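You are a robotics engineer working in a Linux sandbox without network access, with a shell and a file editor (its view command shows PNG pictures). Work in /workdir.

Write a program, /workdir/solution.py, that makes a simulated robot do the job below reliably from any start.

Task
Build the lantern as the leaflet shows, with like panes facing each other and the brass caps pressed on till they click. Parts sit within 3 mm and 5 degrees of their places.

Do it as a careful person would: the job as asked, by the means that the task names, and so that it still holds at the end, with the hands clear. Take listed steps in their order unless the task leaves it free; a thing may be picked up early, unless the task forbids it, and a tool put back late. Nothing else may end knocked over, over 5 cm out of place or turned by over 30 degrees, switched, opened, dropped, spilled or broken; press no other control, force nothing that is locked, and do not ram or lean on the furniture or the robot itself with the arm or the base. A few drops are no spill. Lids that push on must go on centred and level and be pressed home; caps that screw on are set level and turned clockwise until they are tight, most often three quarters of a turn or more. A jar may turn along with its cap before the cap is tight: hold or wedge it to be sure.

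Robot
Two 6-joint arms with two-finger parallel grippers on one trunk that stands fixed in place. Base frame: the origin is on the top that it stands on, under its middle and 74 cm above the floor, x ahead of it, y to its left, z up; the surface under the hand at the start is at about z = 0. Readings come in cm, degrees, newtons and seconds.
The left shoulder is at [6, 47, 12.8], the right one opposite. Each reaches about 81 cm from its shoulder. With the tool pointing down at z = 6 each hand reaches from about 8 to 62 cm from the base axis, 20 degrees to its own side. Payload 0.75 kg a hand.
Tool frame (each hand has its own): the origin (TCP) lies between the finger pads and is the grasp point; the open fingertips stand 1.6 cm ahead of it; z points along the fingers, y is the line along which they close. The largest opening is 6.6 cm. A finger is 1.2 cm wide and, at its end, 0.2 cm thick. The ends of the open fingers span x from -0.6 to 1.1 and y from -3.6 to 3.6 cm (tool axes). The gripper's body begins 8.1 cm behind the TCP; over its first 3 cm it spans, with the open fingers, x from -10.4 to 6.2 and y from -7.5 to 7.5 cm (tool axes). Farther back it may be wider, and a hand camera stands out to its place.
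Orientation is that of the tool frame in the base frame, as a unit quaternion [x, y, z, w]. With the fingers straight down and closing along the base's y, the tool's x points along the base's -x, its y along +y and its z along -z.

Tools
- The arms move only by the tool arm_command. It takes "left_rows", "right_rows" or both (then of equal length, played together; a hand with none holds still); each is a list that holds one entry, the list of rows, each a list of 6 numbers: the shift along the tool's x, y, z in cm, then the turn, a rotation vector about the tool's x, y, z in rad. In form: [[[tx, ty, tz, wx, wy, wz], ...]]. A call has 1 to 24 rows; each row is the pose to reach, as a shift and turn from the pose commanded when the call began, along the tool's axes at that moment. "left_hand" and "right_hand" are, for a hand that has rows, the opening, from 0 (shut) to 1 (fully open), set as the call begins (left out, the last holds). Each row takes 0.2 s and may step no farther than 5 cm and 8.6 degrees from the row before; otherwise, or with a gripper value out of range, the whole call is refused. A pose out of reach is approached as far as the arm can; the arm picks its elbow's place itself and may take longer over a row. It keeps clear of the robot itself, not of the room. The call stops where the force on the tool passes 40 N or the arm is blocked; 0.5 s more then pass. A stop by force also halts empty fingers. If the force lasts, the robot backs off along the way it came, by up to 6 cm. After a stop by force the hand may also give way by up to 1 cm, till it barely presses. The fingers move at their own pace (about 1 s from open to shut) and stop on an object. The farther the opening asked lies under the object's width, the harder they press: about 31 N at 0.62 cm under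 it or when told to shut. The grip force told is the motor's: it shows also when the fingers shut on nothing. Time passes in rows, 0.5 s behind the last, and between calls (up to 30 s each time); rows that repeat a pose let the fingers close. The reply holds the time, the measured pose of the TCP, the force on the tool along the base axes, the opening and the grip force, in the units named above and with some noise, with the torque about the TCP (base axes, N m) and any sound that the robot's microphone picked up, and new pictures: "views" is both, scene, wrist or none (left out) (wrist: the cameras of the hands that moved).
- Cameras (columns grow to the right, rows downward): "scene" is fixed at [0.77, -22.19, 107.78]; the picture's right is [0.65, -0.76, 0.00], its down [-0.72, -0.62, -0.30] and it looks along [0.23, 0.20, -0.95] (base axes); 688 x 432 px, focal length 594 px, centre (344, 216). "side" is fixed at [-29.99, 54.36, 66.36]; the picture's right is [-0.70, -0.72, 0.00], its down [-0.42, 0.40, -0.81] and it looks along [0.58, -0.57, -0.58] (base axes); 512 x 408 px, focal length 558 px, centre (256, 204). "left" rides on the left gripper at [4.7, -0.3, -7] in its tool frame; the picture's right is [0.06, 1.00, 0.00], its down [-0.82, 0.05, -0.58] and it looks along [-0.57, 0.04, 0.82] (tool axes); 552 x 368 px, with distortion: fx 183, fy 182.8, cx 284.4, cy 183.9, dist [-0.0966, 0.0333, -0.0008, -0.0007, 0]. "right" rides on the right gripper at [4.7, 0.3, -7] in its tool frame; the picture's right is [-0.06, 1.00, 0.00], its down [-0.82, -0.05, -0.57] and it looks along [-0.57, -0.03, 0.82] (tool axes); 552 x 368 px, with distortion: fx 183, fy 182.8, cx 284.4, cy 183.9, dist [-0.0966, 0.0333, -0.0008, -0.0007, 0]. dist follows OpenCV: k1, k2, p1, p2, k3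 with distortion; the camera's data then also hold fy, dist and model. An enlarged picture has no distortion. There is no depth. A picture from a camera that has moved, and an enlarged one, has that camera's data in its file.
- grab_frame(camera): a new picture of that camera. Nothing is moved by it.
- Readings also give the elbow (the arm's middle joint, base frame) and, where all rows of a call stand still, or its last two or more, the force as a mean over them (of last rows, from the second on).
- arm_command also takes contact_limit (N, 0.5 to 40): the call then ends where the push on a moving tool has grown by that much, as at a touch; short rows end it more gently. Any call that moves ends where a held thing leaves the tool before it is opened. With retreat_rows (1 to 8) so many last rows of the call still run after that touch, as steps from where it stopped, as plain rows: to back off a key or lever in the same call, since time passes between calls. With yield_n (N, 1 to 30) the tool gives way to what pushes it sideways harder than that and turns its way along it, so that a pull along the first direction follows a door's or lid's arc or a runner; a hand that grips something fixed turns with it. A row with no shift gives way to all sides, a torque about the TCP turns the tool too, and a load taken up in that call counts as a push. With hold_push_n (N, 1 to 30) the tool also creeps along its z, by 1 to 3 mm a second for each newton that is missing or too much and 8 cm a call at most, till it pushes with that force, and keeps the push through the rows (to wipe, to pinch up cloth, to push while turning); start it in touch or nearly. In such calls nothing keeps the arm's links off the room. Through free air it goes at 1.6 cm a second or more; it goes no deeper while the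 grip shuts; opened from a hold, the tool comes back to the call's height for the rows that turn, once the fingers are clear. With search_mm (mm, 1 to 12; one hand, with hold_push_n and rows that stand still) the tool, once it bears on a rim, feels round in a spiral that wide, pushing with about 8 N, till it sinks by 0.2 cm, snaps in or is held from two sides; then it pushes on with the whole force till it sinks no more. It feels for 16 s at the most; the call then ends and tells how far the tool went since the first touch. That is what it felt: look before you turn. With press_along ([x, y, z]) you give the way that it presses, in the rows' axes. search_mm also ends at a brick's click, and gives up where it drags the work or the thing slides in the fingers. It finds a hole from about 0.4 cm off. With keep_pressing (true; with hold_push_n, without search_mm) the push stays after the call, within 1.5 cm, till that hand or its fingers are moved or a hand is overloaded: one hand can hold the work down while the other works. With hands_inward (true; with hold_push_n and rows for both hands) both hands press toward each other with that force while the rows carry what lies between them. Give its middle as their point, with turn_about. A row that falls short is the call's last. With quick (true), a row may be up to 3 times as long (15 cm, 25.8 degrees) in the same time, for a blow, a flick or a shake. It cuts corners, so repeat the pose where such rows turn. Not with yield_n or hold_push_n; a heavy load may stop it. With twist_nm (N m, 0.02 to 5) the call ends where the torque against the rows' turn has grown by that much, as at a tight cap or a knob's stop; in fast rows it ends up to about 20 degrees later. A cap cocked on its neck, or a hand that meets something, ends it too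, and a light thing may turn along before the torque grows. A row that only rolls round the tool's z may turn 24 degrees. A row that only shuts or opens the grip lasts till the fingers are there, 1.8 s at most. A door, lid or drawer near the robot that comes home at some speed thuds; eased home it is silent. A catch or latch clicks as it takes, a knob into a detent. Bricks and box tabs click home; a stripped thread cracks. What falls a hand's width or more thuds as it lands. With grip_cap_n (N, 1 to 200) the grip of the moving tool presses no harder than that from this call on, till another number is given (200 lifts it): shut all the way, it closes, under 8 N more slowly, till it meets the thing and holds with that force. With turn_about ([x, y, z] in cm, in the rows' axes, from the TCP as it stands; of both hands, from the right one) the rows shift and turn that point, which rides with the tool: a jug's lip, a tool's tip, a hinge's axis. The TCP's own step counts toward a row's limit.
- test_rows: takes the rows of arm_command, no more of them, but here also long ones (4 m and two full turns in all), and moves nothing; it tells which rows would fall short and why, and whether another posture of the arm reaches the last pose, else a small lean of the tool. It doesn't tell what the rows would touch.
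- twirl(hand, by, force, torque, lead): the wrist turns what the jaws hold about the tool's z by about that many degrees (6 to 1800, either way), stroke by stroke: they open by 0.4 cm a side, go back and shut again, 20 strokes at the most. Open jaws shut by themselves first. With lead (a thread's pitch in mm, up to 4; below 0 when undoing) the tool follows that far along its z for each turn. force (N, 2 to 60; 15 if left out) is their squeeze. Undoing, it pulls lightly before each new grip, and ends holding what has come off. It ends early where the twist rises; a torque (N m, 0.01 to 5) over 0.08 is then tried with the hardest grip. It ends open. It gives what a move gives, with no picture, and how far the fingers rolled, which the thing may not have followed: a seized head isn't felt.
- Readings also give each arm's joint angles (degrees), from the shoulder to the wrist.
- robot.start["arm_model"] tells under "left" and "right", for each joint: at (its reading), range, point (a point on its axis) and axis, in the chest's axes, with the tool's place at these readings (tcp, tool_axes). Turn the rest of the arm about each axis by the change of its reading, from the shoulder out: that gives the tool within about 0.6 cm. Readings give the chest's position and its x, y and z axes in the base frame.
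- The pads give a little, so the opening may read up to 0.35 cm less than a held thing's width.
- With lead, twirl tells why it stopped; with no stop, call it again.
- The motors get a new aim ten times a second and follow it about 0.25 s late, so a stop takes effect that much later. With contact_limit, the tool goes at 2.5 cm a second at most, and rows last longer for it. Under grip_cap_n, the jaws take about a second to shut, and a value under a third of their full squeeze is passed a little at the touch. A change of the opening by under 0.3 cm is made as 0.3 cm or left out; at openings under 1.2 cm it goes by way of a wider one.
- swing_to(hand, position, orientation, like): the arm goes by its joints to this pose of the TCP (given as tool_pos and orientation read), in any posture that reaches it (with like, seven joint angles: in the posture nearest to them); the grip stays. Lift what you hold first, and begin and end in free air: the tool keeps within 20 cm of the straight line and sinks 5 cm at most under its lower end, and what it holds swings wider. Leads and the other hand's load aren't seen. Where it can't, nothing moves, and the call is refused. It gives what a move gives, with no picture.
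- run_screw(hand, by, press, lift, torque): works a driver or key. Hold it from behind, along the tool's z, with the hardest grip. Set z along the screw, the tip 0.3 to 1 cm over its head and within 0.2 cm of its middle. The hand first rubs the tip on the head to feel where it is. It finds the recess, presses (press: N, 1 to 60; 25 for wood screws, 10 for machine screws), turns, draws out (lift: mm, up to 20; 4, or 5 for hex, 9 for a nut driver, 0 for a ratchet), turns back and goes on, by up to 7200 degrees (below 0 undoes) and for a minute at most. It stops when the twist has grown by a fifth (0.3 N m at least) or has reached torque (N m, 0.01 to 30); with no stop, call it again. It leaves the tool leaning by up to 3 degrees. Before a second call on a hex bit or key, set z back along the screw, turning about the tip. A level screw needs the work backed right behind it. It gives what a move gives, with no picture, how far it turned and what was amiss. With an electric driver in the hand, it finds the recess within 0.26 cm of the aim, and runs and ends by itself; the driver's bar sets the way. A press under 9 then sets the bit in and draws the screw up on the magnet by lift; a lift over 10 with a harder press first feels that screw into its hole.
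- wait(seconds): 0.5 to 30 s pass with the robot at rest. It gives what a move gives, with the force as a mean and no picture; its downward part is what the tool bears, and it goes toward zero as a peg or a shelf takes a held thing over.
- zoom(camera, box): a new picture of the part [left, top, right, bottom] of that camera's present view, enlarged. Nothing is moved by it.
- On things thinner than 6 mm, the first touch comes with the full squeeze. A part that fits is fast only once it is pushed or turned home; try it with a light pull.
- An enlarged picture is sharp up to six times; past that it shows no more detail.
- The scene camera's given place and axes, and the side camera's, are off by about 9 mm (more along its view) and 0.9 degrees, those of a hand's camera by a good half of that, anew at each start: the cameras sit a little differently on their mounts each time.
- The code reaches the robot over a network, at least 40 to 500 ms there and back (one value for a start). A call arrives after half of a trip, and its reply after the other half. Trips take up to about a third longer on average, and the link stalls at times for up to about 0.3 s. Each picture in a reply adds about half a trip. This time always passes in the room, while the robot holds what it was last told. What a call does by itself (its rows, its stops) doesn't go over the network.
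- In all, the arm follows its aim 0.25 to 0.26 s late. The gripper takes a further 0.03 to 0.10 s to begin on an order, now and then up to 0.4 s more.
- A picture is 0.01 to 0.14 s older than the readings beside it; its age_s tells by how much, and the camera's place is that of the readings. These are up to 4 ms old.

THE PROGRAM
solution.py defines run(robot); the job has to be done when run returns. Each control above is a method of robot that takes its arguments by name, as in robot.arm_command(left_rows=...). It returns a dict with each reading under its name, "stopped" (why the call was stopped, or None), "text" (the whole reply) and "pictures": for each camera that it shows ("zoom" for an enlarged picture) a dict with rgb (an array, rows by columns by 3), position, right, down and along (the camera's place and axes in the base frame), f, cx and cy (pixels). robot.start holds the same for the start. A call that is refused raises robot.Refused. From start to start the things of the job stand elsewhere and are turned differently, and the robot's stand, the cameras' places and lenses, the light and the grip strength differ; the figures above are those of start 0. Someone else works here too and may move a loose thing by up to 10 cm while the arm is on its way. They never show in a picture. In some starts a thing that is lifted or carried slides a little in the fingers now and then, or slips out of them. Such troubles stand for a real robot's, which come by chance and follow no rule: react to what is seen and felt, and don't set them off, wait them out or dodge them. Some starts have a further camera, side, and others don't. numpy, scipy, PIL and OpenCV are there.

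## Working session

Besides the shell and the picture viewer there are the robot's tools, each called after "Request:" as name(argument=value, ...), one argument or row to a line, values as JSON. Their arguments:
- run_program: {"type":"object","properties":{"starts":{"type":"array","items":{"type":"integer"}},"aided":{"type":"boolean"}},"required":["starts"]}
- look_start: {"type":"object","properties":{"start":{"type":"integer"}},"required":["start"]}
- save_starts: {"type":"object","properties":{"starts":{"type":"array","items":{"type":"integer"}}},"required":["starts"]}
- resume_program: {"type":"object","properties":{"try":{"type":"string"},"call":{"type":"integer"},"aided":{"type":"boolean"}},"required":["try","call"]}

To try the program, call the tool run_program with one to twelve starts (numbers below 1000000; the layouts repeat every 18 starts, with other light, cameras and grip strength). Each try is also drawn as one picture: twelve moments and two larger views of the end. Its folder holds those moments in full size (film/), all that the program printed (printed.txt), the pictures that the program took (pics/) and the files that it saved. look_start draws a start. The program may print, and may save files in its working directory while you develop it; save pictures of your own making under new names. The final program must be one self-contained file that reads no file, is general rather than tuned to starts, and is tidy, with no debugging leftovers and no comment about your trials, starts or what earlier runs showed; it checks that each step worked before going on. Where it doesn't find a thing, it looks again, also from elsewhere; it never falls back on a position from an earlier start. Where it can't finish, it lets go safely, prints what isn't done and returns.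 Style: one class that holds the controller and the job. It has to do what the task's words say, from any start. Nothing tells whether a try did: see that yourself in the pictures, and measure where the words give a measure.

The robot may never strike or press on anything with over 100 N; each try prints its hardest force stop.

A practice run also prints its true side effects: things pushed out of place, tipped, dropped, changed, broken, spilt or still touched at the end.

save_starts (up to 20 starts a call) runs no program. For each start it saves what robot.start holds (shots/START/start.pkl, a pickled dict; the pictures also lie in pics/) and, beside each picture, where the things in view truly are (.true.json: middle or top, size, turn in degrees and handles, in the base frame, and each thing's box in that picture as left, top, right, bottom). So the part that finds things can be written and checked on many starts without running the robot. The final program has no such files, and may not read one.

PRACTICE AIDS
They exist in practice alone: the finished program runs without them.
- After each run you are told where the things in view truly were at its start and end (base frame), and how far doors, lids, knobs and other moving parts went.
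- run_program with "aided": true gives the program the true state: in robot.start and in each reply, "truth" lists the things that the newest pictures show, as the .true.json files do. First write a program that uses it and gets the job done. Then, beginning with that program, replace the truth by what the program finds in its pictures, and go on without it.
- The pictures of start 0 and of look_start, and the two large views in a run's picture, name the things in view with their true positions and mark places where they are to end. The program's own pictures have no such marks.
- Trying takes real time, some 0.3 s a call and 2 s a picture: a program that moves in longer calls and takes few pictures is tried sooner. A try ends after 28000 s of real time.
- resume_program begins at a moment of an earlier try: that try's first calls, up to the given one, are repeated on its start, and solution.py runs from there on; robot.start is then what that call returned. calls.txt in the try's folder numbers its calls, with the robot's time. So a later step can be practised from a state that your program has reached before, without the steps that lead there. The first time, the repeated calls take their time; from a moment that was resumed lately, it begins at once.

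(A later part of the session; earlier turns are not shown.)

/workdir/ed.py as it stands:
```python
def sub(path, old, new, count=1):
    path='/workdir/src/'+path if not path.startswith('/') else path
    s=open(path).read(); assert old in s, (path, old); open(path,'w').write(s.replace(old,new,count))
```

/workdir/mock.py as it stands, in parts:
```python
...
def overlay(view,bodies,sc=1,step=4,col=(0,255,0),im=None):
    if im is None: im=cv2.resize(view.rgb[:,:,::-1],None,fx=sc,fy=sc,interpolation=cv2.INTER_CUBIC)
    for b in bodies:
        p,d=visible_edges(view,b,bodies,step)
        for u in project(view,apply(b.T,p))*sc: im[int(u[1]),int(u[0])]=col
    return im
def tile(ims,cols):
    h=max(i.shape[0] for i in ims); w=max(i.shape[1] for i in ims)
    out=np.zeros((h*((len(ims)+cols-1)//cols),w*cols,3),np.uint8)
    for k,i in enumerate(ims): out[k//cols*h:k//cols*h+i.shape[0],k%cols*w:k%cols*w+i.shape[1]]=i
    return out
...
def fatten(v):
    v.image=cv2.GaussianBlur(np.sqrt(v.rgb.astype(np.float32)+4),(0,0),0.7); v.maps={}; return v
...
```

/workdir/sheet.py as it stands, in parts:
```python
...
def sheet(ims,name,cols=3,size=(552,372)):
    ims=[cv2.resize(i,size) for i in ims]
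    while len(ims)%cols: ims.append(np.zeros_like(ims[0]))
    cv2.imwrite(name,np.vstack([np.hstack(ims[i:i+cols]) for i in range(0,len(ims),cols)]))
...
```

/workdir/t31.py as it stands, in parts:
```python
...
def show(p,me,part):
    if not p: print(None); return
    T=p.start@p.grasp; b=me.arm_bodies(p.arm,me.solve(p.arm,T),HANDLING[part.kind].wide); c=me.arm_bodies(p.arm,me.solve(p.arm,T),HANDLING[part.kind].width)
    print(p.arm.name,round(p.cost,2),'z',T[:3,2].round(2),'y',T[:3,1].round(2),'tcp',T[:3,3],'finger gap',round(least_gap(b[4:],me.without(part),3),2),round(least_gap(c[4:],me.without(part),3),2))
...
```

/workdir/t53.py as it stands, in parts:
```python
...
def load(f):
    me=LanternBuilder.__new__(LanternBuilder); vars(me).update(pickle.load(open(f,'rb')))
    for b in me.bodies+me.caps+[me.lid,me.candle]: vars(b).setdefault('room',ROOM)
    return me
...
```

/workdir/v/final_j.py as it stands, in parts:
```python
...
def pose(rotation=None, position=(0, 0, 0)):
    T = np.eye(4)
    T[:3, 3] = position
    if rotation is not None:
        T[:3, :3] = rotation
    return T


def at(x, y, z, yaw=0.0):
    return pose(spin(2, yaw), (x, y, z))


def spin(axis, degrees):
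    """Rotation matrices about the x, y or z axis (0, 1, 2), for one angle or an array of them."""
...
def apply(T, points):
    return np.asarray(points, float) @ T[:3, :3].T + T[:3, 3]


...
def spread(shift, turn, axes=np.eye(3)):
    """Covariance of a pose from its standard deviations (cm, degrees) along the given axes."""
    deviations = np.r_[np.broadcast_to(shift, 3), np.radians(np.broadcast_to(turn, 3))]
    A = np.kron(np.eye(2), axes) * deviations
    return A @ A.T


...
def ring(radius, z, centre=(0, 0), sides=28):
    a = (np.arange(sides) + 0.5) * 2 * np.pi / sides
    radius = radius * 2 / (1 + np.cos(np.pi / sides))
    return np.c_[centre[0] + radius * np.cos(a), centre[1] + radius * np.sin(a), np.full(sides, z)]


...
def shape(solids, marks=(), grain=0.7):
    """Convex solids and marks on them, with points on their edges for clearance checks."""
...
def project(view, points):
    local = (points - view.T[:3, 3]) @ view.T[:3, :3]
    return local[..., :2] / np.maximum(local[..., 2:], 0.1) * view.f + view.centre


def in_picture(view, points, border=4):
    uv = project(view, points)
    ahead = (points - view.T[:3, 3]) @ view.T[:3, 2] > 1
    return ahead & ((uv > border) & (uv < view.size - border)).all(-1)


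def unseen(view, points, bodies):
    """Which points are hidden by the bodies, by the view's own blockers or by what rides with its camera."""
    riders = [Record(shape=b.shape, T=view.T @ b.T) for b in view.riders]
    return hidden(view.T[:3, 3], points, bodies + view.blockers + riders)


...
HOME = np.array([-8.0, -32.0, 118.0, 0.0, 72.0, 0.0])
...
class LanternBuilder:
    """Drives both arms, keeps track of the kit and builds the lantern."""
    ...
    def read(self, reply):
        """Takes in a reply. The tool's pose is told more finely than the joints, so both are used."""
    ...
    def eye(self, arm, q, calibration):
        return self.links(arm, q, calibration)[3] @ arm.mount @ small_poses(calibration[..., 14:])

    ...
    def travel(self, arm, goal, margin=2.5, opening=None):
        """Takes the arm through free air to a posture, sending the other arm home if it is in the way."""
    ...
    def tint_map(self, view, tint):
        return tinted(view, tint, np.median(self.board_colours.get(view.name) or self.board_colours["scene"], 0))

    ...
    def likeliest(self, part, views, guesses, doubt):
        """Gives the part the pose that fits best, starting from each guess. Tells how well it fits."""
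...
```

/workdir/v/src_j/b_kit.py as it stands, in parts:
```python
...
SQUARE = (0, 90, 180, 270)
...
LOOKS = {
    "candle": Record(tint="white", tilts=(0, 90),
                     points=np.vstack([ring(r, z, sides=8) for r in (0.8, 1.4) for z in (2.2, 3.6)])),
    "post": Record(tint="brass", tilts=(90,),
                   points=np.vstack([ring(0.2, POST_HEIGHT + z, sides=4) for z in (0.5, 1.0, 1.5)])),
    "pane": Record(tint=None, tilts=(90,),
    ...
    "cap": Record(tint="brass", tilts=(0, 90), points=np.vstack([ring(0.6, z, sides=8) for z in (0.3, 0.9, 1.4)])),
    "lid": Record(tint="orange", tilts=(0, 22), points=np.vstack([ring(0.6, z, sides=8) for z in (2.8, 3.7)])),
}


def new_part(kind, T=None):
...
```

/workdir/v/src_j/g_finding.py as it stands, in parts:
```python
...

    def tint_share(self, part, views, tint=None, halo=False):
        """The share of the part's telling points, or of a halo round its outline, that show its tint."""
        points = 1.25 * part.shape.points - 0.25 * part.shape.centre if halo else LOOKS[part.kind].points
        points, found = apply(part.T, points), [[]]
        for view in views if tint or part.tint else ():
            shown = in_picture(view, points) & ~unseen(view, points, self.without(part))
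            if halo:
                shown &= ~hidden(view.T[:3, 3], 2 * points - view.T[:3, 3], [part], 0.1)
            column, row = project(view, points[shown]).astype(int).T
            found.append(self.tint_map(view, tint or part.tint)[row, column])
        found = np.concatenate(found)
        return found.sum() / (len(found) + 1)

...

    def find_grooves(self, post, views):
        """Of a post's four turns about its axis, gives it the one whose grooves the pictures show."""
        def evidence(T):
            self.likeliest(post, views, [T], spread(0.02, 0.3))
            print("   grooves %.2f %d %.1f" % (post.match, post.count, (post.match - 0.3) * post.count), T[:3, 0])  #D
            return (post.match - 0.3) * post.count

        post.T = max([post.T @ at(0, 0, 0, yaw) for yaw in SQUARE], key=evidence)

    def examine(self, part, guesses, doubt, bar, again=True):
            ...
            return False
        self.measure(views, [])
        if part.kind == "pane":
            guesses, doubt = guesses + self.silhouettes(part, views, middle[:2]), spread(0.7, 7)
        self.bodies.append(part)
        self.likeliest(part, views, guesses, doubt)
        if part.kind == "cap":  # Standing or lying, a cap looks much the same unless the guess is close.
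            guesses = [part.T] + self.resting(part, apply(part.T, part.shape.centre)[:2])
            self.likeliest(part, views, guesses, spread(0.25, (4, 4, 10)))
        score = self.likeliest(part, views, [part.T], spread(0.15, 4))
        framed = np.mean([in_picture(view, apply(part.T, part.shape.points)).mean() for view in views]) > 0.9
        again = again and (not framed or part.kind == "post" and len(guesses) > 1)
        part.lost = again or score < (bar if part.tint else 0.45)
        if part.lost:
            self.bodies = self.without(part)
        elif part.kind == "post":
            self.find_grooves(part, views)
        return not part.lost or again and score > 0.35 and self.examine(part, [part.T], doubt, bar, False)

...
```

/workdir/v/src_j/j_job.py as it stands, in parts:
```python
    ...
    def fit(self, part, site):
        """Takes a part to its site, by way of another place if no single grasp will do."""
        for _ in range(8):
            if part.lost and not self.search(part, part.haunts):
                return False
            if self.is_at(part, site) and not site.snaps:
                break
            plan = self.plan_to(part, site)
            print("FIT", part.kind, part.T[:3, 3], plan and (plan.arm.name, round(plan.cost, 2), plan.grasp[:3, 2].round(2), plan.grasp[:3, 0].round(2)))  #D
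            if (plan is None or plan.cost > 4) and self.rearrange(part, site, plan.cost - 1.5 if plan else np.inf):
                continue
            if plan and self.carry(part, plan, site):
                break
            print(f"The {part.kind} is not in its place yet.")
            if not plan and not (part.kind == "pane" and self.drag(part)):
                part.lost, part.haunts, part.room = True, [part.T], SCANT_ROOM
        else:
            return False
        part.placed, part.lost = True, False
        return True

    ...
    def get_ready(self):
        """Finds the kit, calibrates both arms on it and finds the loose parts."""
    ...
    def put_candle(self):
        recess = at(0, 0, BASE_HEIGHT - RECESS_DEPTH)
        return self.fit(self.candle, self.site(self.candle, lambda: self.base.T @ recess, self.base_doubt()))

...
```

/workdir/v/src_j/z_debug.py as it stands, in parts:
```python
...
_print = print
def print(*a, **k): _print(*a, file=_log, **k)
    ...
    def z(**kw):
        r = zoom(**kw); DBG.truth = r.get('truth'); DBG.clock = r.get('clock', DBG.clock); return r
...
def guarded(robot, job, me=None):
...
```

View /tmp/sheet.png

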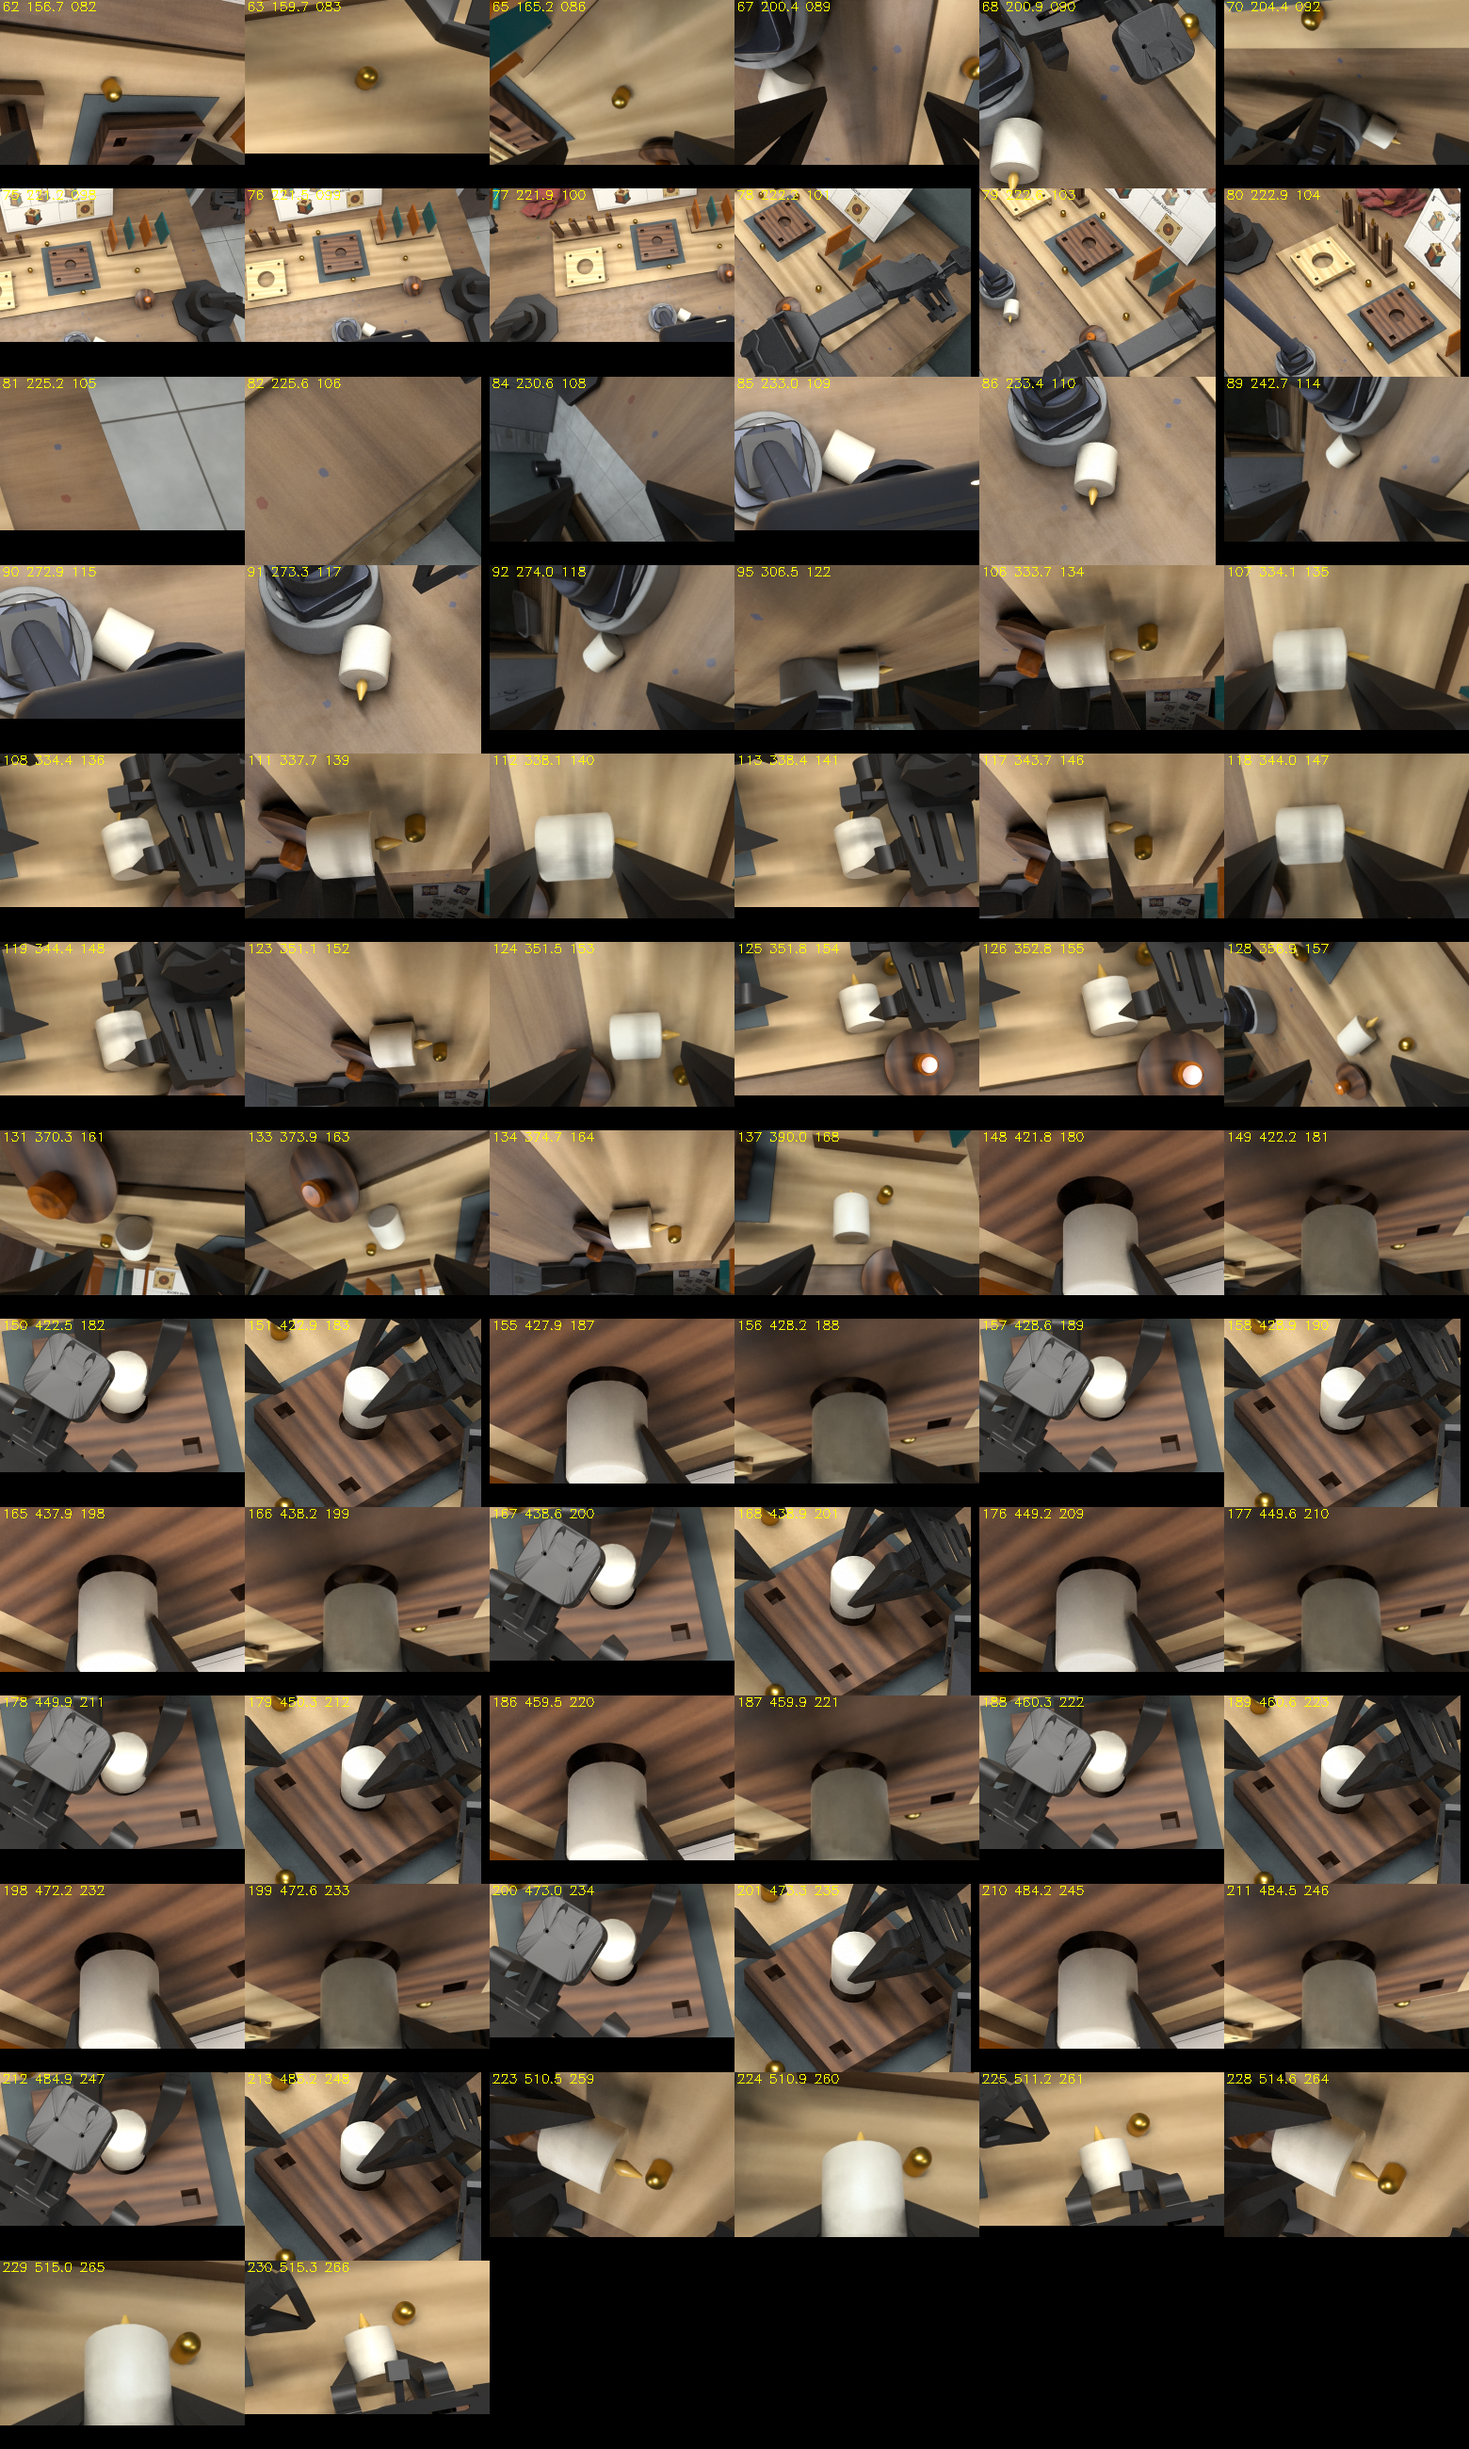

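```bash
cd /workdir; grep -n "def colour_terms" -A42 src/c_edges.py; grep -n "def adjust" -A62 src/c_edges.py; ls runs/*/ov/like*.pkl | wc -l
```

```text
82:def colour_terms(rgb):
83-    """Logarithms of the green, and of the red and the blue as shares of the green."""
84-    logs = np.log(rgb.astype(np.float32) + 6)
85-    return logs[..., [1, 0, 2]] - logs[..., 1:2] * np.float32((0, 1, 1))
86-
87-
88-def tinted(view, tint, board_colour):
89-    """The pixels of a tint, judged against the colour that the board has in this camera."""
90-    if tint not in view.maps:
91-        light, red, blue = np.moveaxis(colour_terms(cv2.blur(view.rgb, (3, 3))) - board_colour, -1, 0)
92-        warm, reddish = blue < -0.28, red > 0.2 + 0.17 * np.minimum(-blue, 1)
93-        view.maps.update(brass=warm & ~reddish, orange=warm & reddish, teal=(red < -0.4) & (light > -2),
94-                         white=(blue > 0.1) & (red < -0.05) & (light > -0.15))
95-    return view.maps[tint]
96-
97-
98-def edge_maps(view, level):
99-    """Edge strength for eight directions of the normal, in the picture halved `level` times."""
100-    if level not in view.maps:
101-        image = view.image
102-        for _ in range(level):
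103-            image = cv2.resize(cv2.GaussianBlur(image, (3, 3), 0), None, fx=0.5, fy=0.5, interpolation=cv2.INTER_AREA)
104-        gx, gy = cv2.Sobel(image, -1, 1, 0, scale=1 / 8), cv2.Sobel(image, -1, 0, 1, scale=1 / 8)
105-        xx, xy, yy = [cv2.transform(a * b, np.full((1, 3), 1 / 3)) for a, b in ((gx, gx), (gx, gy), (gy, gy))]
106-        maps = []
107-        for a in np.arange(8) * np.pi / 8:
108-            c, s = float(np.cos(a)), float(np.sin(a))
109-            across = np.maximum(c * c * xx + 2 * c * s * xy + s * s * yy, 0)
110-            m = np.maximum(np.sqrt(across) - 1.5 * np.sqrt(np.maximum(xx + yy - across, 0)), 0)
111-            maps.append(cv2.GaussianBlur((255 * m / (m + 0.4)).astype(np.uint8), (3, 3), 0))
112-        view.maps[level] = np.array(maps)
113-    return view.maps[level]
114-
115-
116-def pixels_after(view, points, pivot, steps):
117-    """Where the points would show after each of the steps, which turn about the pivot."""
118-    R = view.T[:3, :3].T @ Rotation.from_rotvec(steps[:, 3:]).as_matrix()
119-    origin = (pivot + steps[:, :3] - view.T[:3, 3]) @ view.T[:3, :3]
120-    local = R.astype(np.float32) @ (points - pivot).T.astype(np.float32) + origin[:, :, None].astype(np.float32)
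121-    return local[:, :2] * (view.f / np.maximum(local[:, 2:], 0.1)) + view.centre[:, None].astype(np.float32)
122-
123-
124-def cells(image, uv):
205:def adjust(views, bodies, free, reaches=(4, 3, 2, 1.5, 1.2)):
206-    """Fits the views' poses and those of the free bodies together to the edges in the pictures.
207-
208-    Each of them has a pose T to start from and a prior with a covariance. They get their new T and
209-    its covariance `fitted`; each body gets the share of its edges that were found, and their number.
210-    """
211-    movers = views + free
212-    block = {id(m): slice(6 * k, 6 * k + 6) for k, m in enumerate(movers)}
213-    prior = np.zeros((6 * len(movers),) * 2)
214-    for m in movers:
215-        prior[block[id(m)], block[id(m)]] = np.linalg.inv(m.covariance + spread(1e-3, 1e-3))
216-    for turn, reach in enumerate(reaches):
217-        if turn in (0, 2):
218-            seen = [(v, b, *visible_edges(v, b, bodies)) for v in views for b in bodies]
219-            seen = [entry for entry in seen if len(entry[2])]
220-        terms = []
221-        for view, body, points, directions in seen:
222-            world, uv, normal, across = edge_geometry(view, body.T, points, directions)
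223-            J = np.zeros((len(uv), len(prior)))
224-            for m, sign in ((view, -1), (body, 1)):
225-                if id(m) in block:
226-                    J[:, block[id(m)]] = sign * np.c_[across, np.cross(world - m.T[:3, 3], across)]
227-            slack = np.hypot(0.6, 0.03 * np.linalg.norm(across, axis=1))
228-            terms.append((J, *nearest_edge(view, uv, normal, reach), slack))
229-        H, step = prior, np.zeros(len(prior))
230-        if terms:
231-            J, distance, strength, slack = [np.concatenate(column) for column in zip(*terms)]
232-            pull = prior @ np.concatenate([offset(m.prior, m.T) for m in movers])
233-            for _ in range(4):
234-                weight = 0.3 * strength / slack ** 2 / (1 + ((distance - J @ step) / (reach * slack)) ** 2) ** 2
235-                H = prior + J.T @ (J * weight[:, None])
236-                step = np.linalg.solve(H, pull + J.T @ (weight * distance))
237-        for m in movers:
238-            m.T = nudged(m.T, step[block[id(m)]])
239-    fitted = np.linalg.inv(H)
240-    for m in movers:
241-        m.fitted = fitted[block[id(m)], block[id(m)]]
242-    for m in views + bodies:
243-        found = [strength * (abs(distance - J @ step) < 1.5 * slack)
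244-                 for (J, distance, strength, slack), (v, b, _, _) in zip(terms, seen) if m is v or m is b]
245-        m.count = sum(map(len, found))
246-        m.match = sum(f.sum() for f in found) / max(m.count, 1)
247-
248-
907
```

```bash
cd /workdir; cat > t58.py <<'EOF'
exec(open('mock.py').read())
out=[]
for d in sorted(glob.glob('runs/04*_start*')+glob.glob('runs/03*_start*')):
    if not os.path.exists(d+'/log.txt'): continue
    L=[l for l in open(d+'/log.txt') if 'likeliest candle' in l]
    if not any(abs(float(l.split('] [')[1].split(']')[0].split()[2]))<0.5 for l in L): continue
    for f in sorted(glob.glob(d+'/ov/like*.pkl')):
        D=pickle.load(open(f,'rb'))
        if D['part'].kind=='candle' and D['part'].T[2,2]<0.7:
            out.append(f); print(f,apply(D['part'].T,(0,0,2)),D['part'].T[:3,2],[v.name for v in D['views']])
open('v/lying.txt','w').write('\n'.join(out))
EOF
timeout 200 python3 t58.py
```

```text
runs/036_start215/ov/like039.pkl [18.62 24.98  1.92] [1.   0.07 0.04] ['scene', 'side', 'left']
runs/040_start221/ov/like043.pkl [-19.6   -3.58   2.02] [-1.    0.08  0.03] ['scene', 'side', 'right']
runs/043_start233/ov/like035.pkl [18.57 25.09  2.05] [1.   0.05 0.02] ['scene', 'side', 'left']
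runs/043_start239/ov/like035.pkl [-19.56  -3.59   1.95] [-1.    0.08  0.02] ['scene', 'side', 'right']
runs/043_start239/ov/like060.pkl [-17.12   2.95   2.08] [-0.08 -1.   -0.03] ['scene', 'side', 'left']
runs/044_start239/ov/like035.pkl [-19.56  -3.56   1.94] [-1.    0.08  0.02] ['scene', 'side', 'right']
runs/044_start251/ov/like065.pkl [18.55 25.1   2.12] [1.   0.06 0.01] ['scene', 'side', 'left']
runs/045_start251/ov/like067.pkl [18.56 25.05  2.02] [1.   0.06 0.01] ['scene', 'side', 'left']
runs/045_start257/ov/like035.pkl [-19.59  -3.54   2.01] [-1.    0.08  0.02] ['scene', 'side', 'right']
runs/045_start257/ov/like071.pkl [-8.07 15.68  3.44] [-1.    0.01 -0.01] ['scene', 'side', 'left']
runs/048_start293/ov/like041.pkl [-19.56  -3.56   2.03] [-1.    0.09 -0.  ] ['scene', 'right']
runs/048_start293/ov/like070.pkl [-28.    -4.05   1.93] [-0.92 -0.38  0.03] ['scene', 'side', 'right']
runs/048_start304/ov/like064.pkl [ -8.06 -54.42   2.34] [ 0.99 -0.07 -0.12] ['scene', 'side', 'right']
runs/048_start304/ov/like067.pkl [ -3.63 -57.59   1.92] [-1.    0.    0.09] ['scene', 'side', 'right']
runs/048_start305/ov/like049.pkl [18.59 24.93  1.93] [1.   0.05 0.02] ['scene', 'side', 'left']
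```

```bash
cd /workdir; cat > t59.py <<'EOF'
exec(open('mock.py').read())
ims=[]
FL=np.vstack([ring(0.15,z,sides=4) for z in (4.5,4.8,5.1)])
for f in open('v/lying.txt').read().split():
    D=pickle.load(open(f,'rb'))
    me=LanternBuilder.__new__(LanternBuilder); me.bodies=D['bodies']; me.board_colours=D['colours']; me.rng=np.random.default_rng(0)
    part=D['part']; views=[fatten(v) for v in D['views']]
    me.likeliest(part,views,[part.T],spread(0.15,4)); T0=part.T
    row=[]
    for T in (T0,T0@pose(spin(0,180),(0,0,4))):
        s=me.likeliest(part,views,[T],spread(0.02,0.3))
        pts=apply(part.T,FL); sh=[]
        for v in views:
            shown=in_picture(v,pts)&~unseen(v,pts,me.bodies)
            c,r=project(v,pts[shown]).astype(int).T
            sh.append('%d/%d/%d'%(me.tint_map(v,'brass')[r,c].sum(),me.tint_map(v,'orange')[r,c].sum(),shown.sum()))
        row.append('s%.2f m%.2f n%d ev%.1f %s'%(s,part.match,part.count,(part.match-.3)*part.count,' '.join(sh)))
    print(f[5:17],' | '.join(row))
    part.T=T0
    for v in views[-3:]+views[:3-len(views)]:
        im=overlay(v,[part]); u=project(v,apply(T0,[(0,0,2)]))[0]; r=int(5*v.f/np.linalg.norm(v.T[:3,3]-T0[:3,3]))
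        im=cv2.copyMakeBorder(im,500,500,500,500,0); x,y=np.clip(u.astype(int)+500,r,1200); ims.append(cv2.resize(im[y-r:y+r,x-r:x+r],(160,160)))
cv2.imwrite('/tmp/sheet.png',tile(ims,9))
EOF
timeout 300 python3 t59.py; grep -n "def unseen" -A12 src/*.py; grep -n "def hidden" -A22 src/*.py
```

```text
036_start215 s0.94 m0.70 n180 ev71.2 0/0/0 0/0/0 0/0/0 | s0.74 m0.56 n214 ev56.1 0/0/0 0/0/0 0/0/0
040_start221 s0.85 m0.67 n269 ev98.9 0/0/0 0/0/0 0/0/0 | s0.76 m0.56 n277 ev71.7 0/0/0 0/0/0 0/0/0
043_start233 s0.91 m0.65 n254 ev87.7 0/0/0 0/0/0 0/0/0 | s0.87 m0.62 n247 ev79.9 0/0/0 0/0/0 0/0/0
043_start239 s0.94 m0.67 n282 ev103.0 0/0/0 0/0/0 0/0/0 | s0.80 m0.56 n288 ev75.2 0/0/0 0/0/0 0/0/0
043_start239 s0.87 m0.63 n267 ev86.9 0/0/0 0/0/0 0/0/0 | s0.76 m0.53 n259 ev59.5 0/0/0 0/0/0 0/0/0
044_start239 s0.92 m0.65 n282 ev98.5 0/0/0 0/0/0 0/0/0 | s0.79 m0.55 n285 ev72.1 0/0/0 0/0/0 0/0/0
044_start251 s0.84 m0.60 n215 ev65.1 0/0/0 0/0/0 0/0/0 | s0.79 m0.54 n211 ev51.6 0/0/0 0/0/0 0/0/0
045_start251 s0.90 m0.66 n216 ev78.6 0/0/0 0/0/0 0/0/0 | s0.80 m0.57 n214 ev58.3 0/0/0 0/0/0 0/0/0
045_start257 s0.89 m0.63 n263 ev86.0 0/0/0 0/0/0 0/0/0 | s0.74 m0.52 n265 ev57.5 0/0/0 0/0/0 0/0/0
045_start257 s0.86 m0.62 n267 ev85.0 0/0/0 0/0/0 0/0/0 | s0.84 m0.56 n242 ev64.0 0/0/0 0/0/0 0/0/0
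048_start293 s0.92 m0.63 n158 ev52.4 0/0/0 0/0/0 | s0.84 m0.58 n141 ev39.2 0/0/0 0/0/0
048_start293 s0.90 m0.68 n221 ev82.9 0/0/0 0/0/0 0/0/0 | s0.68 m0.53 n239 ev55.1 0/0/0 0/0/0 0/0/0
048_start304 s0.33 m0.14 n216 ev-35.4 0/0/0 0/0/0 0/0/0 | s0.30 m0.12 n228 ev-41.0 0/0/0 0/0/0 0/0/0
048_start304 s0.37 m0.19 n233 ev-25.3 0/0/0 0/0/0 0/0/0 | s0.33 m0.21 n224 ev-20.3 0/0/0 0/0/0 0/0/0
048_start305 s0.92 m0.66 n233 ev84.2 0/0/0 0/0/0 0/0/0 | s0.74 m0.53 n251 ev57.5 0/0/0 0/0/0 0/0/0
src/c_edges.py:27:def unseen(view, points, bodies):
src/c_edges.py-28-    """Which points are hidden by the bodies, by the view's own blockers or by what rides with its camera."""
src/c_edges.py-29-    riders = [Record(shape=b.shape, T=view.T @ b.T) for b in view.riders]
src/c_edges.py-30-    return hidden(view.T[:3, 3], points, bodies + view.blockers + riders)
src/c_edges.py-31-
src/c_edges.py-32-
src/c_edges.py-33-def visible_edges(view, body, bodies, step=6.0, border=4):
src/c_edges.py-34-    """Points on the body's outline and sharp edges that the view shows, and the edges' directions.
src/c_edges.py-35-
src/c_edges.py-36-    Both are in the body's frame, and the points lie about step pixels apart.
src/c_edges.py-37-    """
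src/c_edges.py-38-    edges = body.shape.edges
src/c_edges.py-39-    eye = apply(inverse(body.T), view.T[:3, 3])
src/a_geometry.py:174:def hidden(eye, points, bodies, grown=-0.03):
src/a_geometry.py-175-    """Which of the points lie behind or within one of the bodies, grown by so much, seen from the eye."""
src/a_geometry.py-176-    result = np.zeros(len(points), bool)
src/a_geometry.py-177-    for body in bodies:
src/a_geometry.py-178-        into = inverse(body.T)
src/a_geometry.py-179-        start, rays = apply(into, eye), (points - eye) @ into[:3, :3].T
src/a_geometry.py-180-        lengths = (rays * rays).sum(1)
src/a_geometry.py-181-        for solid in body.shape.solids:
src/a_geometry.py-182-            share = np.clip(rays @ (solid.centre - start) / lengths, 0, 1)
src/a_geometry.py-183-            miss = ((start + share[:, None] * rays - solid.centre) ** 2).sum(1)
src/a_geometry.py-184-            near = np.flatnonzero((miss < (solid.radius + grown) ** 2) & ~result)
src/a_geometry.py-185-            height = solid.planes[:, :3] @ start + solid.planes[:, 3] - grown
src/a_geometry.py-186-            if len(near) and height.max() > 0:
src/a_geometry.py-187-                rate = rays[near] @ solid.planes[:, :3].T + 1e-12
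src/a_geometry.py-188-                crossing = -height / rate
src/a_geometry.py-189-                enter = np.where(rate < 0, crossing, 0).max(1)
src/a_geometry.py-190-                result[near] = np.maximum(enter, 0) < np.minimum(np.where(rate > 0, crossing, 1).min(1), 1)
src/a_geometry.py-191-    return result
src/a_geometry.py-192-
src/a_geometry.py-193-
src/a_geometry.py-194-def floor_under(points, bodies):
src/a_geometry.py-195-    """The height of the highest surface of the bodies that is below each point or round it."""
src/a_geometry.py-196-    floor = np.zeros(len(points))
```

View /tmp/sheet.png

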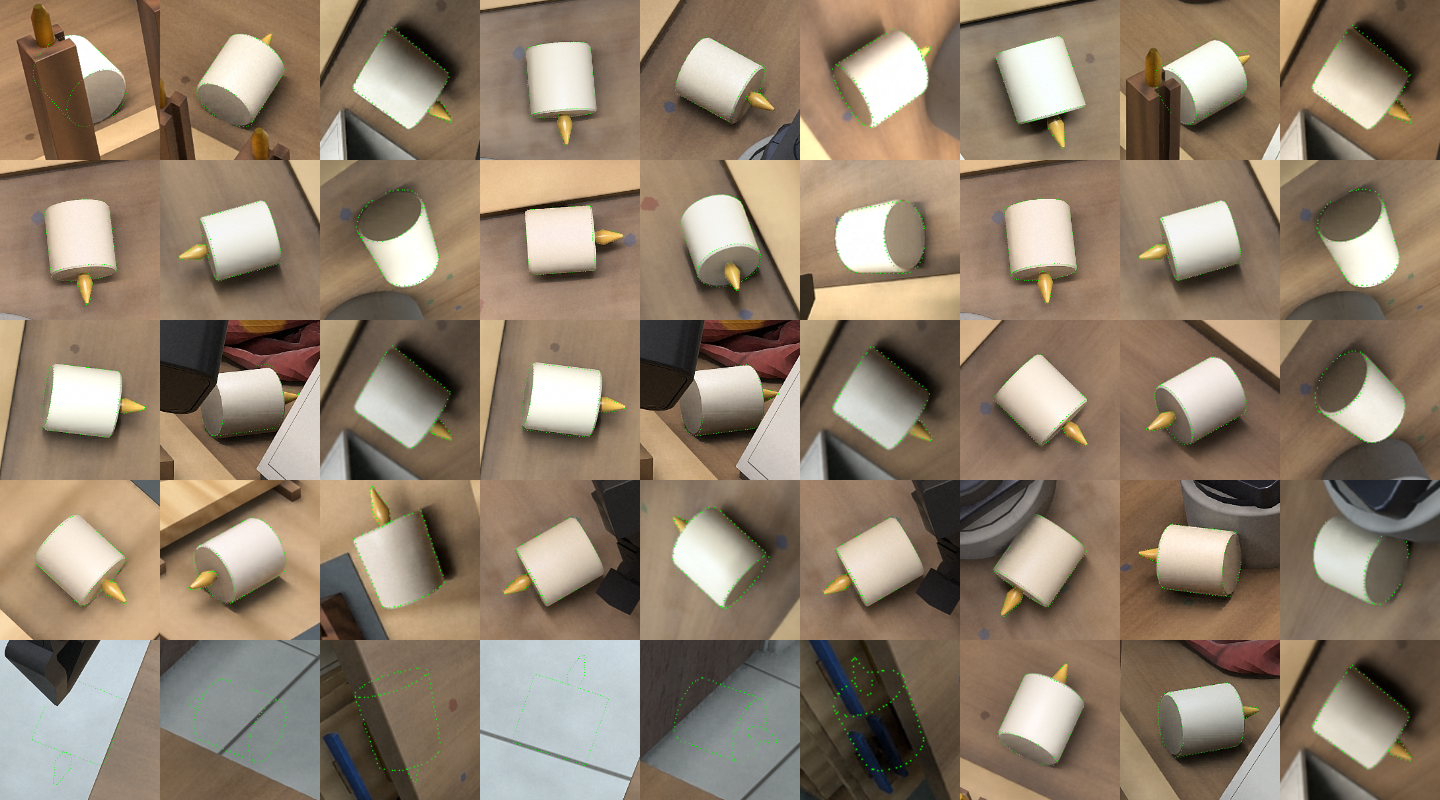

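```bash
cd /workdir; sed -i 's/shown=in_picture(v,pts)&~unseen(v,pts,me.bodies)/shown=in_picture(v,pts)\&~unseen(v,pts,me.without(part))\&~hidden(v.T[:3,3],pts,[part],-0.46)/' t59.py; timeout 300 python3 t59.py
```

```text
036_start215 s0.94 m0.70 n180 ev71.2 0/0/0 1/0/12 10/0/12 | s0.74 m0.56 n214 ev56.1 0/0/12 0/0/12 0/0/12
040_start221 s0.85 m0.67 n269 ev98.9 7/0/12 2/0/7 0/0/12 | s0.76 m0.56 n277 ev71.7 0/0/12 0/0/12 0/0/12
043_start233 s0.91 m0.65 n254 ev87.7 10/0/12 0/0/12 10/0/12 | s0.87 m0.62 n247 ev79.9 0/0/12 0/0/0 0/0/12
043_start239 s0.94 m0.67 n282 ev103.0 6/0/12 5/0/12 0/0/2 | s0.80 m0.56 n288 ev75.2 0/0/12 0/0/12 0/0/12
043_start239 s0.87 m0.63 n267 ev86.9 8/0/12 7/0/12 0/0/1 | s0.76 m0.53 n259 ev59.5 0/0/12 0/0/6 0/0/12
044_start239 s0.92 m0.65 n282 ev98.5 9/0/12 5/0/12 0/0/2 | s0.79 m0.55 n285 ev72.1 0/0/12 0/0/12 0/0/12
044_start251 s0.84 m0.60 n215 ev65.1 9/0/12 4/0/12 10/0/12 | s0.79 m0.54 n211 ev51.6 0/0/12 0/0/0 0/0/12
045_start251 s0.90 m0.66 n216 ev78.6 10/0/12 4/0/12 8/0/12 | s0.80 m0.57 n214 ev58.3 0/0/12 0/0/0 0/0/12
045_start257 s0.89 m0.63 n263 ev86.0 6/0/12 6/0/12 0/0/2 | s0.74 m0.52 n265 ev57.5 0/0/12 0/0/12 0/0/12
045_start257 s0.86 m0.62 n267 ev85.0 7/0/12 9/0/12 7/0/12 | s0.84 m0.56 n242 ev64.0 0/0/12 0/0/12 0/0/12
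048_start293 s0.92 m0.63 n158 ev52.4 5/0/12 1/0/12 | s0.84 m0.58 n141 ev39.2 0/0/0 0/0/12
048_start293 s0.90 m0.68 n221 ev82.9 8/0/12 2/0/12 0/0/2 | s0.68 m0.53 n239 ev55.1 0/0/12 0/0/12 0/0/12
048_start304 s0.33 m0.14 n216 ev-35.4 0/0/12 0/0/12 0/0/12 | s0.30 m0.12 n228 ev-41.0 0/0/12 0/0/12 0/0/12
048_start304 s0.37 m0.19 n233 ev-25.3 0/0/12 0/0/12 0/0/12 | s0.33 m0.21 n224 ev-20.3 0/0/12 0/0/12 0/0/6
048_start305 s0.92 m0.66 n233 ev84.2 6/0/12 4/0/12 8/0/12 | s0.74 m0.53 n251 ev57.5 0/0/12 0/0/12 0/0/12
```

```bash
cd /workdir; cat > /tmp/e.py <<'EOF'
from ed import sub
sub('g_finding.py','''    def tint_share(self, part, views, tint=None, halo=False):
        """The share of the part's telling points, or of a halo round its outline, that show its tint."""
        points = 1.25 * part.shape.points - 0.25 * part.shape.centre if halo else LOOKS[part.kind].points
''','''    def tint_share(self, part, views, tint=None, points=None, halo=False):
        """The share of the part's telling points, or of a halo round its outline, that show its tint."""
        if points is None:
            points = 1.25 * part.shape.points - 0.25 * part.shape.centre if halo else LOOKS[part.kind].points
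''')
sub('g_finding.py','''    def find_grooves(self, post, views):
        """Of a post's four turns about its axis, gives it the one whose grooves the pictures show."""
        def evidence(T):
            self.likeliest(post, views, [T], spread(0.02, 0.3))
            print("   grooves %.2f %d %.1f" % (post.match, post.count, (post.match - 0.3) * post.count), T[:3, 0])  #D
            return (post.match - 0.3) * post.count

        post.T = max([post.T @ at(0, 0, 0, yaw) for yaw in SQUARE], key=evidence)
''','''    def find_turn(self, part, views, turns):
        """Of turns that hardly change a part's outline, gives it the one in which its grooves or its flame show."""
        def evidence(T):
            self.likeliest(part, views, [T], spread(0.02, 0.3))
            flame = part.kind == "candle" and self.tint_share(part, views, "brass", FLAME)
            print("   turn %.2f %d %.1f %.2f" % (part.match, part.count, (part.match - 0.3) * part.count, flame), T[:3, 0], T[:3, 2])  #D
            return (part.match - 0.3) * part.count + 60 * flame

        part.T = max([part.T @ turn for turn in turns], key=evidence)
''')
sub('g_finding.py','''            self.likeliest(part, views, guesses, spread(0.25, (4, 4, 10)))
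''','''            self.likeliest(part, views, guesses, spread(0.25, (4, 4, 10)))
        if part.kind == "candle" and part.T[2, 2] < 0.7:
            self.find_turn(part, views, [np.eye(4), pose(spin(0, 180), (0, 0, 4))])
''')
sub('g_finding.py','''            self.find_grooves(part, views)
''','''            self.find_turn(part, views, [at(0, 0, 0, yaw) for yaw in SQUARE])
''')
sub('b_kit.py','''    "lid": Record(tint="orange", tilts=(0, 22), points=np.vstack([ring(0.6, z, sides=8) for z in (2.8, 3.7)])),
}
''','''    "lid": Record(tint="orange", tilts=(0, 22), points=np.vstack([ring(0.6, z, sides=8) for z in (2.8, 3.7)])),
}
FLAME = np.vstack([ring(0.15, z, sides=4) for z in (4.5, 4.8, 5.1)])  # These points of the candle look like brass.
''')
sub('j_job.py','''        for _ in range(8):
            if part.lost''','''        for _ in range(10):
            if part.lost''')
EOF
PYTHONPATH=. python3 /tmp/e.py; grep -n "tint_share(" src/*.py | grep -v "#D"; grep -n find_grooves src/*.py
cat > t60.py <<'EOF'
exec(open('mock.py').read())
import io,contextlib
for f in open('v/lying.txt').read().split():
    D=pickle.load(open(f,'rb'))
    me=LanternBuilder.__new__(LanternBuilder); me.bodies=D['bodies']; me.board_colours=D['colours']; me.rng=np.random.default_rng(0)
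    part=D['part']; views=[fatten(v) for v in D['views']]; z=part.T[:3,2].copy()
    F=pose(spin(0,180),(0,0,4))
    me.likeliest(part,views,[part.T@F],spread(0.15,4))
    with contextlib.redirect_stdout(io.StringIO()) as o: me.find_turn(part,views,[np.eye(4),F])
    print(f[5:17],'%.2f'%(z@part.T[:3,2]),[l.split()[3:5] for l in o.getvalue().strip().split('\n')])
EOF
timeout 200 python3 t60.py
cat > x15.py <<'EOF'
def job(me):
    me.get_ready(); _print(me.put_candle())
    for a in me.arms: me.travel(a, HOME)
def run(robot): guarded(robot, job)
EOF
./build.sh x15.py
```

```text
src/g_finding.py:7:    def tint_share(self, part, views, tint=None, points=None, halo=False):
src/g_finding.py:123:            score = part.match * min(part.count / 30, 1) + 0.3 * (self.tint_share(part, views) - afloat)
src/g_finding.py:124:            spill = part.kind == "cap" and self.tint_share(part, views, halo=True)
src/g_finding.py:133:            flame = part.kind == "candle" and self.tint_share(part, views, "brass", FLAME)
src/i_handling.py:23:        if part.match + 0.3 * self.tint_share(part, views) < 0.45:
src/j_job.py:172:        panes = sorted(self.all_of("pane"), key=lambda pane: self.tint_share(pane, views, "teal")
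src/j_job.py:173:                       - self.tint_share(pane, views, "orange"))
src/z_debug.py:92:        print('   likeliest', part.kind, len(guesses), 'score %.2f tint %.2f' % (s, self.tint_share(part, views)), apply(part.T, part.shape.centre), part.T[:3, 2], [v.name for v in views])
036_start215 1.00 [['56.9', '0.00'], ['69.7', '0.44']]
040_start221 1.00 [['73.7', '0.00'], ['96.1', '0.28']]
043_start233 1.00 [['81.1', '0.00'], ['89.8', '0.51']]
043_start239 1.00 [['74.9', '0.00'], ['100.8', '0.30']]
043_start239 1.00 [['78.9', '0.00'], ['106.4', '0.38']]
044_start239 1.00 [['71.3', '0.00'], ['98.1', '0.32']]
044_start251 1.00 [['51.4', '0.00'], ['64.4', '0.62']]
045_start251 1.00 [['56.7', '0.00'], ['77.9', '0.59']]
045_start257 1.00 [['58.1', '0.00'], ['76.5', '0.32']]
045_start257 1.00 [['61.6', '0.00'], ['84.7', '0.62']]
048_start293 1.00 [['35.9', '0.00'], ['48.5', '0.24']]
048_start293 1.00 [['60.7', '0.00'], ['84.7', '0.27']]
048_start304 1.00 [['-46.8', '0.00'], ['-43.6', '0.00']]
048_start304 -1.00 [['-20.4', '0.00'], ['-26.3', '0.00']]
048_start305 1.00 [['59.0', '0.00'], ['80.4', '0.51']]
2225 solution.py
```

Request:
run_program(
  starts=[329,293],
)

```text
start 329: the program ran to its end; ended at 321 s after 132 calls; force stops 0; side effects: none; picture: runs/053_start329/film.png
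truly, at the start (base frame, cm): battery candle middle [8.0, -6.5, 2.0], turned -95.0 degrees; grooved post middle [37.0, 33.0, 8.8], turned -90.0 degrees; grooved post middle [37.0, 26.5, 8.8], turned -90.0 degrees; grooved post middle [37.0, 20.0, 8.8], turned -90.0 degrees; grooved post middle [37.0, 13.5, 8.8], turned -90.0 degrees; orange resin pane middle [36.0, -19.5, 6.6], turned 0.0 degrees; teal resin pane middle [36.0, -25.7, 6.6], turned 0.0 degrees; orange resin pane middle [36.0, -31.9, 6.6], turned 0.0 degrees; teal resin pane middle [36.0, -38.1, 6.6], turned 0.0 degrees; lantern top frame middle [23.0, 25.0, 3.0], turned -90.0 degrees; lantern lid middle [12.0, -26.9, 2.9], turned -174.0 degrees; brass cap middle [29.5, 11.5, 2.4], turned -91.0 degrees; brass cap middle [23.2, -26.8, 2.4], turned 150.0 degrees; brass cap middle [39.0, 4.0, 2.4], turned -52.0 degrees; brass cap middle [18.2, -5.8, 2.5], turned -21.0 degrees; lantern base middle [28.5, -3.0, 2.9], turned -90.0 degrees
truly, at the end (base frame, cm): battery candle middle [28.6, -3.0, 5.5], turned 26.0 degrees; grooved post middle [37.0, 33.0, 8.8], turned -90.0 degrees; grooved post middle [37.0, 26.5, 8.8], turned -90.0 degrees; grooved post middle [37.0, 20.0, 8.8], turned -90.0 degrees; grooved post middle [37.0, 13.5, 8.8], turned -90.0 degrees; orange resin pane middle [36.0, -19.5, 6.6], turned 0.0 degrees; teal resin pane middle [36.0, -25.7, 6.6], turned 0.0 degrees; orange resin pane middle [36.0, -31.9, 6.6], turned 0.0 degrees; teal resin pane middle [36.0, -38.1, 6.6], turned 0.0 degrees; lantern top frame middle [23.0, 25.0, 3.0], turned -90.0 degrees; lantern lid middle [12.0, -26.9, 2.9], turned -174.0 degrees; brass cap middle [29.5, 11.5, 2.4], turned -91.0 degrees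; brass cap middle [23.2, -26.8, 2.4], turned 150.0 degrees; brass cap middle [39.0, 4.0, 2.4], turned -52.0 degrees; brass cap middle [18.2, -5.8, 2.5], turned -21.0 degrees; red t-shirt middle [56.7, 37.7, 3.1], its own corners (two of the hem, then the upper outer ends) [[64.5, 38.4, 0.1], [57.3, 37.4, 0.1], [51.6, 47.8, 0.1], [62.1, 30.2, 0.1]], the middle of its top edge [48.3, 40.1, 0.5], 20% lying open
True
[] snaps 0 cpu 89

start 293: the program ran to its end; ended at 426 s after 164 calls; force stops 0; side effects: none; picture: runs/053_start293/film.png
truly, at the start (base frame, cm): battery candle middle [8.0, -6.5, 2.0], turned -95.0 degrees; grooved post middle [37.0, 33.0, 8.8], turned -90.0 degrees; grooved post middle [37.0, 26.5, 8.8], turned -90.0 degrees; grooved post middle [37.0, 20.0, 8.8], turned -90.0 degrees; grooved post middle [37.0, 13.5, 8.8], turned -90.0 degrees; orange resin pane middle [36.0, -19.5, 6.6], turned 0.0 degrees; teal resin pane middle [36.0, -25.7, 6.6], turned 0.0 degrees; orange resin pane middle [36.0, -31.9, 6.6], turned 0.0 degrees; teal resin pane middle [36.0, -38.1, 6.6], turned 0.0 degrees; lantern top frame middle [23.0, 25.0, 3.0], turned -90.0 degrees; lantern lid middle [12.0, -26.9, 2.9], turned -174.0 degrees; brass cap middle [29.5, 11.5, 2.4], turned -91.0 degrees; brass cap middle [23.2, -26.8, 2.4], turned 150.0 degrees; brass cap middle [39.0, 4.0, 2.4], turned -52.0 degrees; brass cap middle [18.2, -5.8, 2.5], turned -21.0 degrees; lantern base middle [28.5, -3.0, 2.9], turned -90.0 degrees
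truly, at the end (base frame, cm): battery candle middle [28.5, -2.9, 5.5], turned -32.0 degrees; grooved post middle [37.0, 33.0, 8.8], turned -90.0 degrees; grooved post middle [37.0, 26.5, 8.8], turned -90.0 degrees; grooved post middle [37.0, 20.0, 8.8], turned -90.0 degrees; grooved post middle [37.0, 13.5, 8.8], turned -90.0 degrees; orange resin pane middle [36.0, -19.5, 6.6], turned 0.0 degrees; teal resin pane middle [36.0, -25.7, 6.6], turned 0.0 degrees; orange resin pane middle [36.0, -31.9, 6.6], turned 0.0 degrees; teal resin pane middle [36.0, -38.1, 6.6], turned 0.0 degrees; lantern top frame middle [23.0, 25.0, 3.0], turned -90.0 degrees; lantern lid middle [12.0, -26.9, 2.9], turned -174.0 degrees; brass cap middle [29.5, 11.5, 2.4], turned -91.0 degrees; brass cap middle [23.2, -26.8, 2.4], turned 150.0 degrees; brass cap middle [39.0, 4.0, 2.4], turned -52.0 degrees; brass cap middle [18.2, -5.8, 2.5], turned -21.0 degrees; red t-shirt middle [56.7, 37.7, 3.1], its own corners (two of the hem, then the upper outer ends) [[64.5, 38.4, 0.1], [57.3, 37.4, 0.1], [51.6, 47.8, 0.1], [62.1, 30.2, 0.1]], the middle of its top edge [48.3, 40.1, 0.5], 20% lying open
True
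[] snaps 0 cpu 110
```

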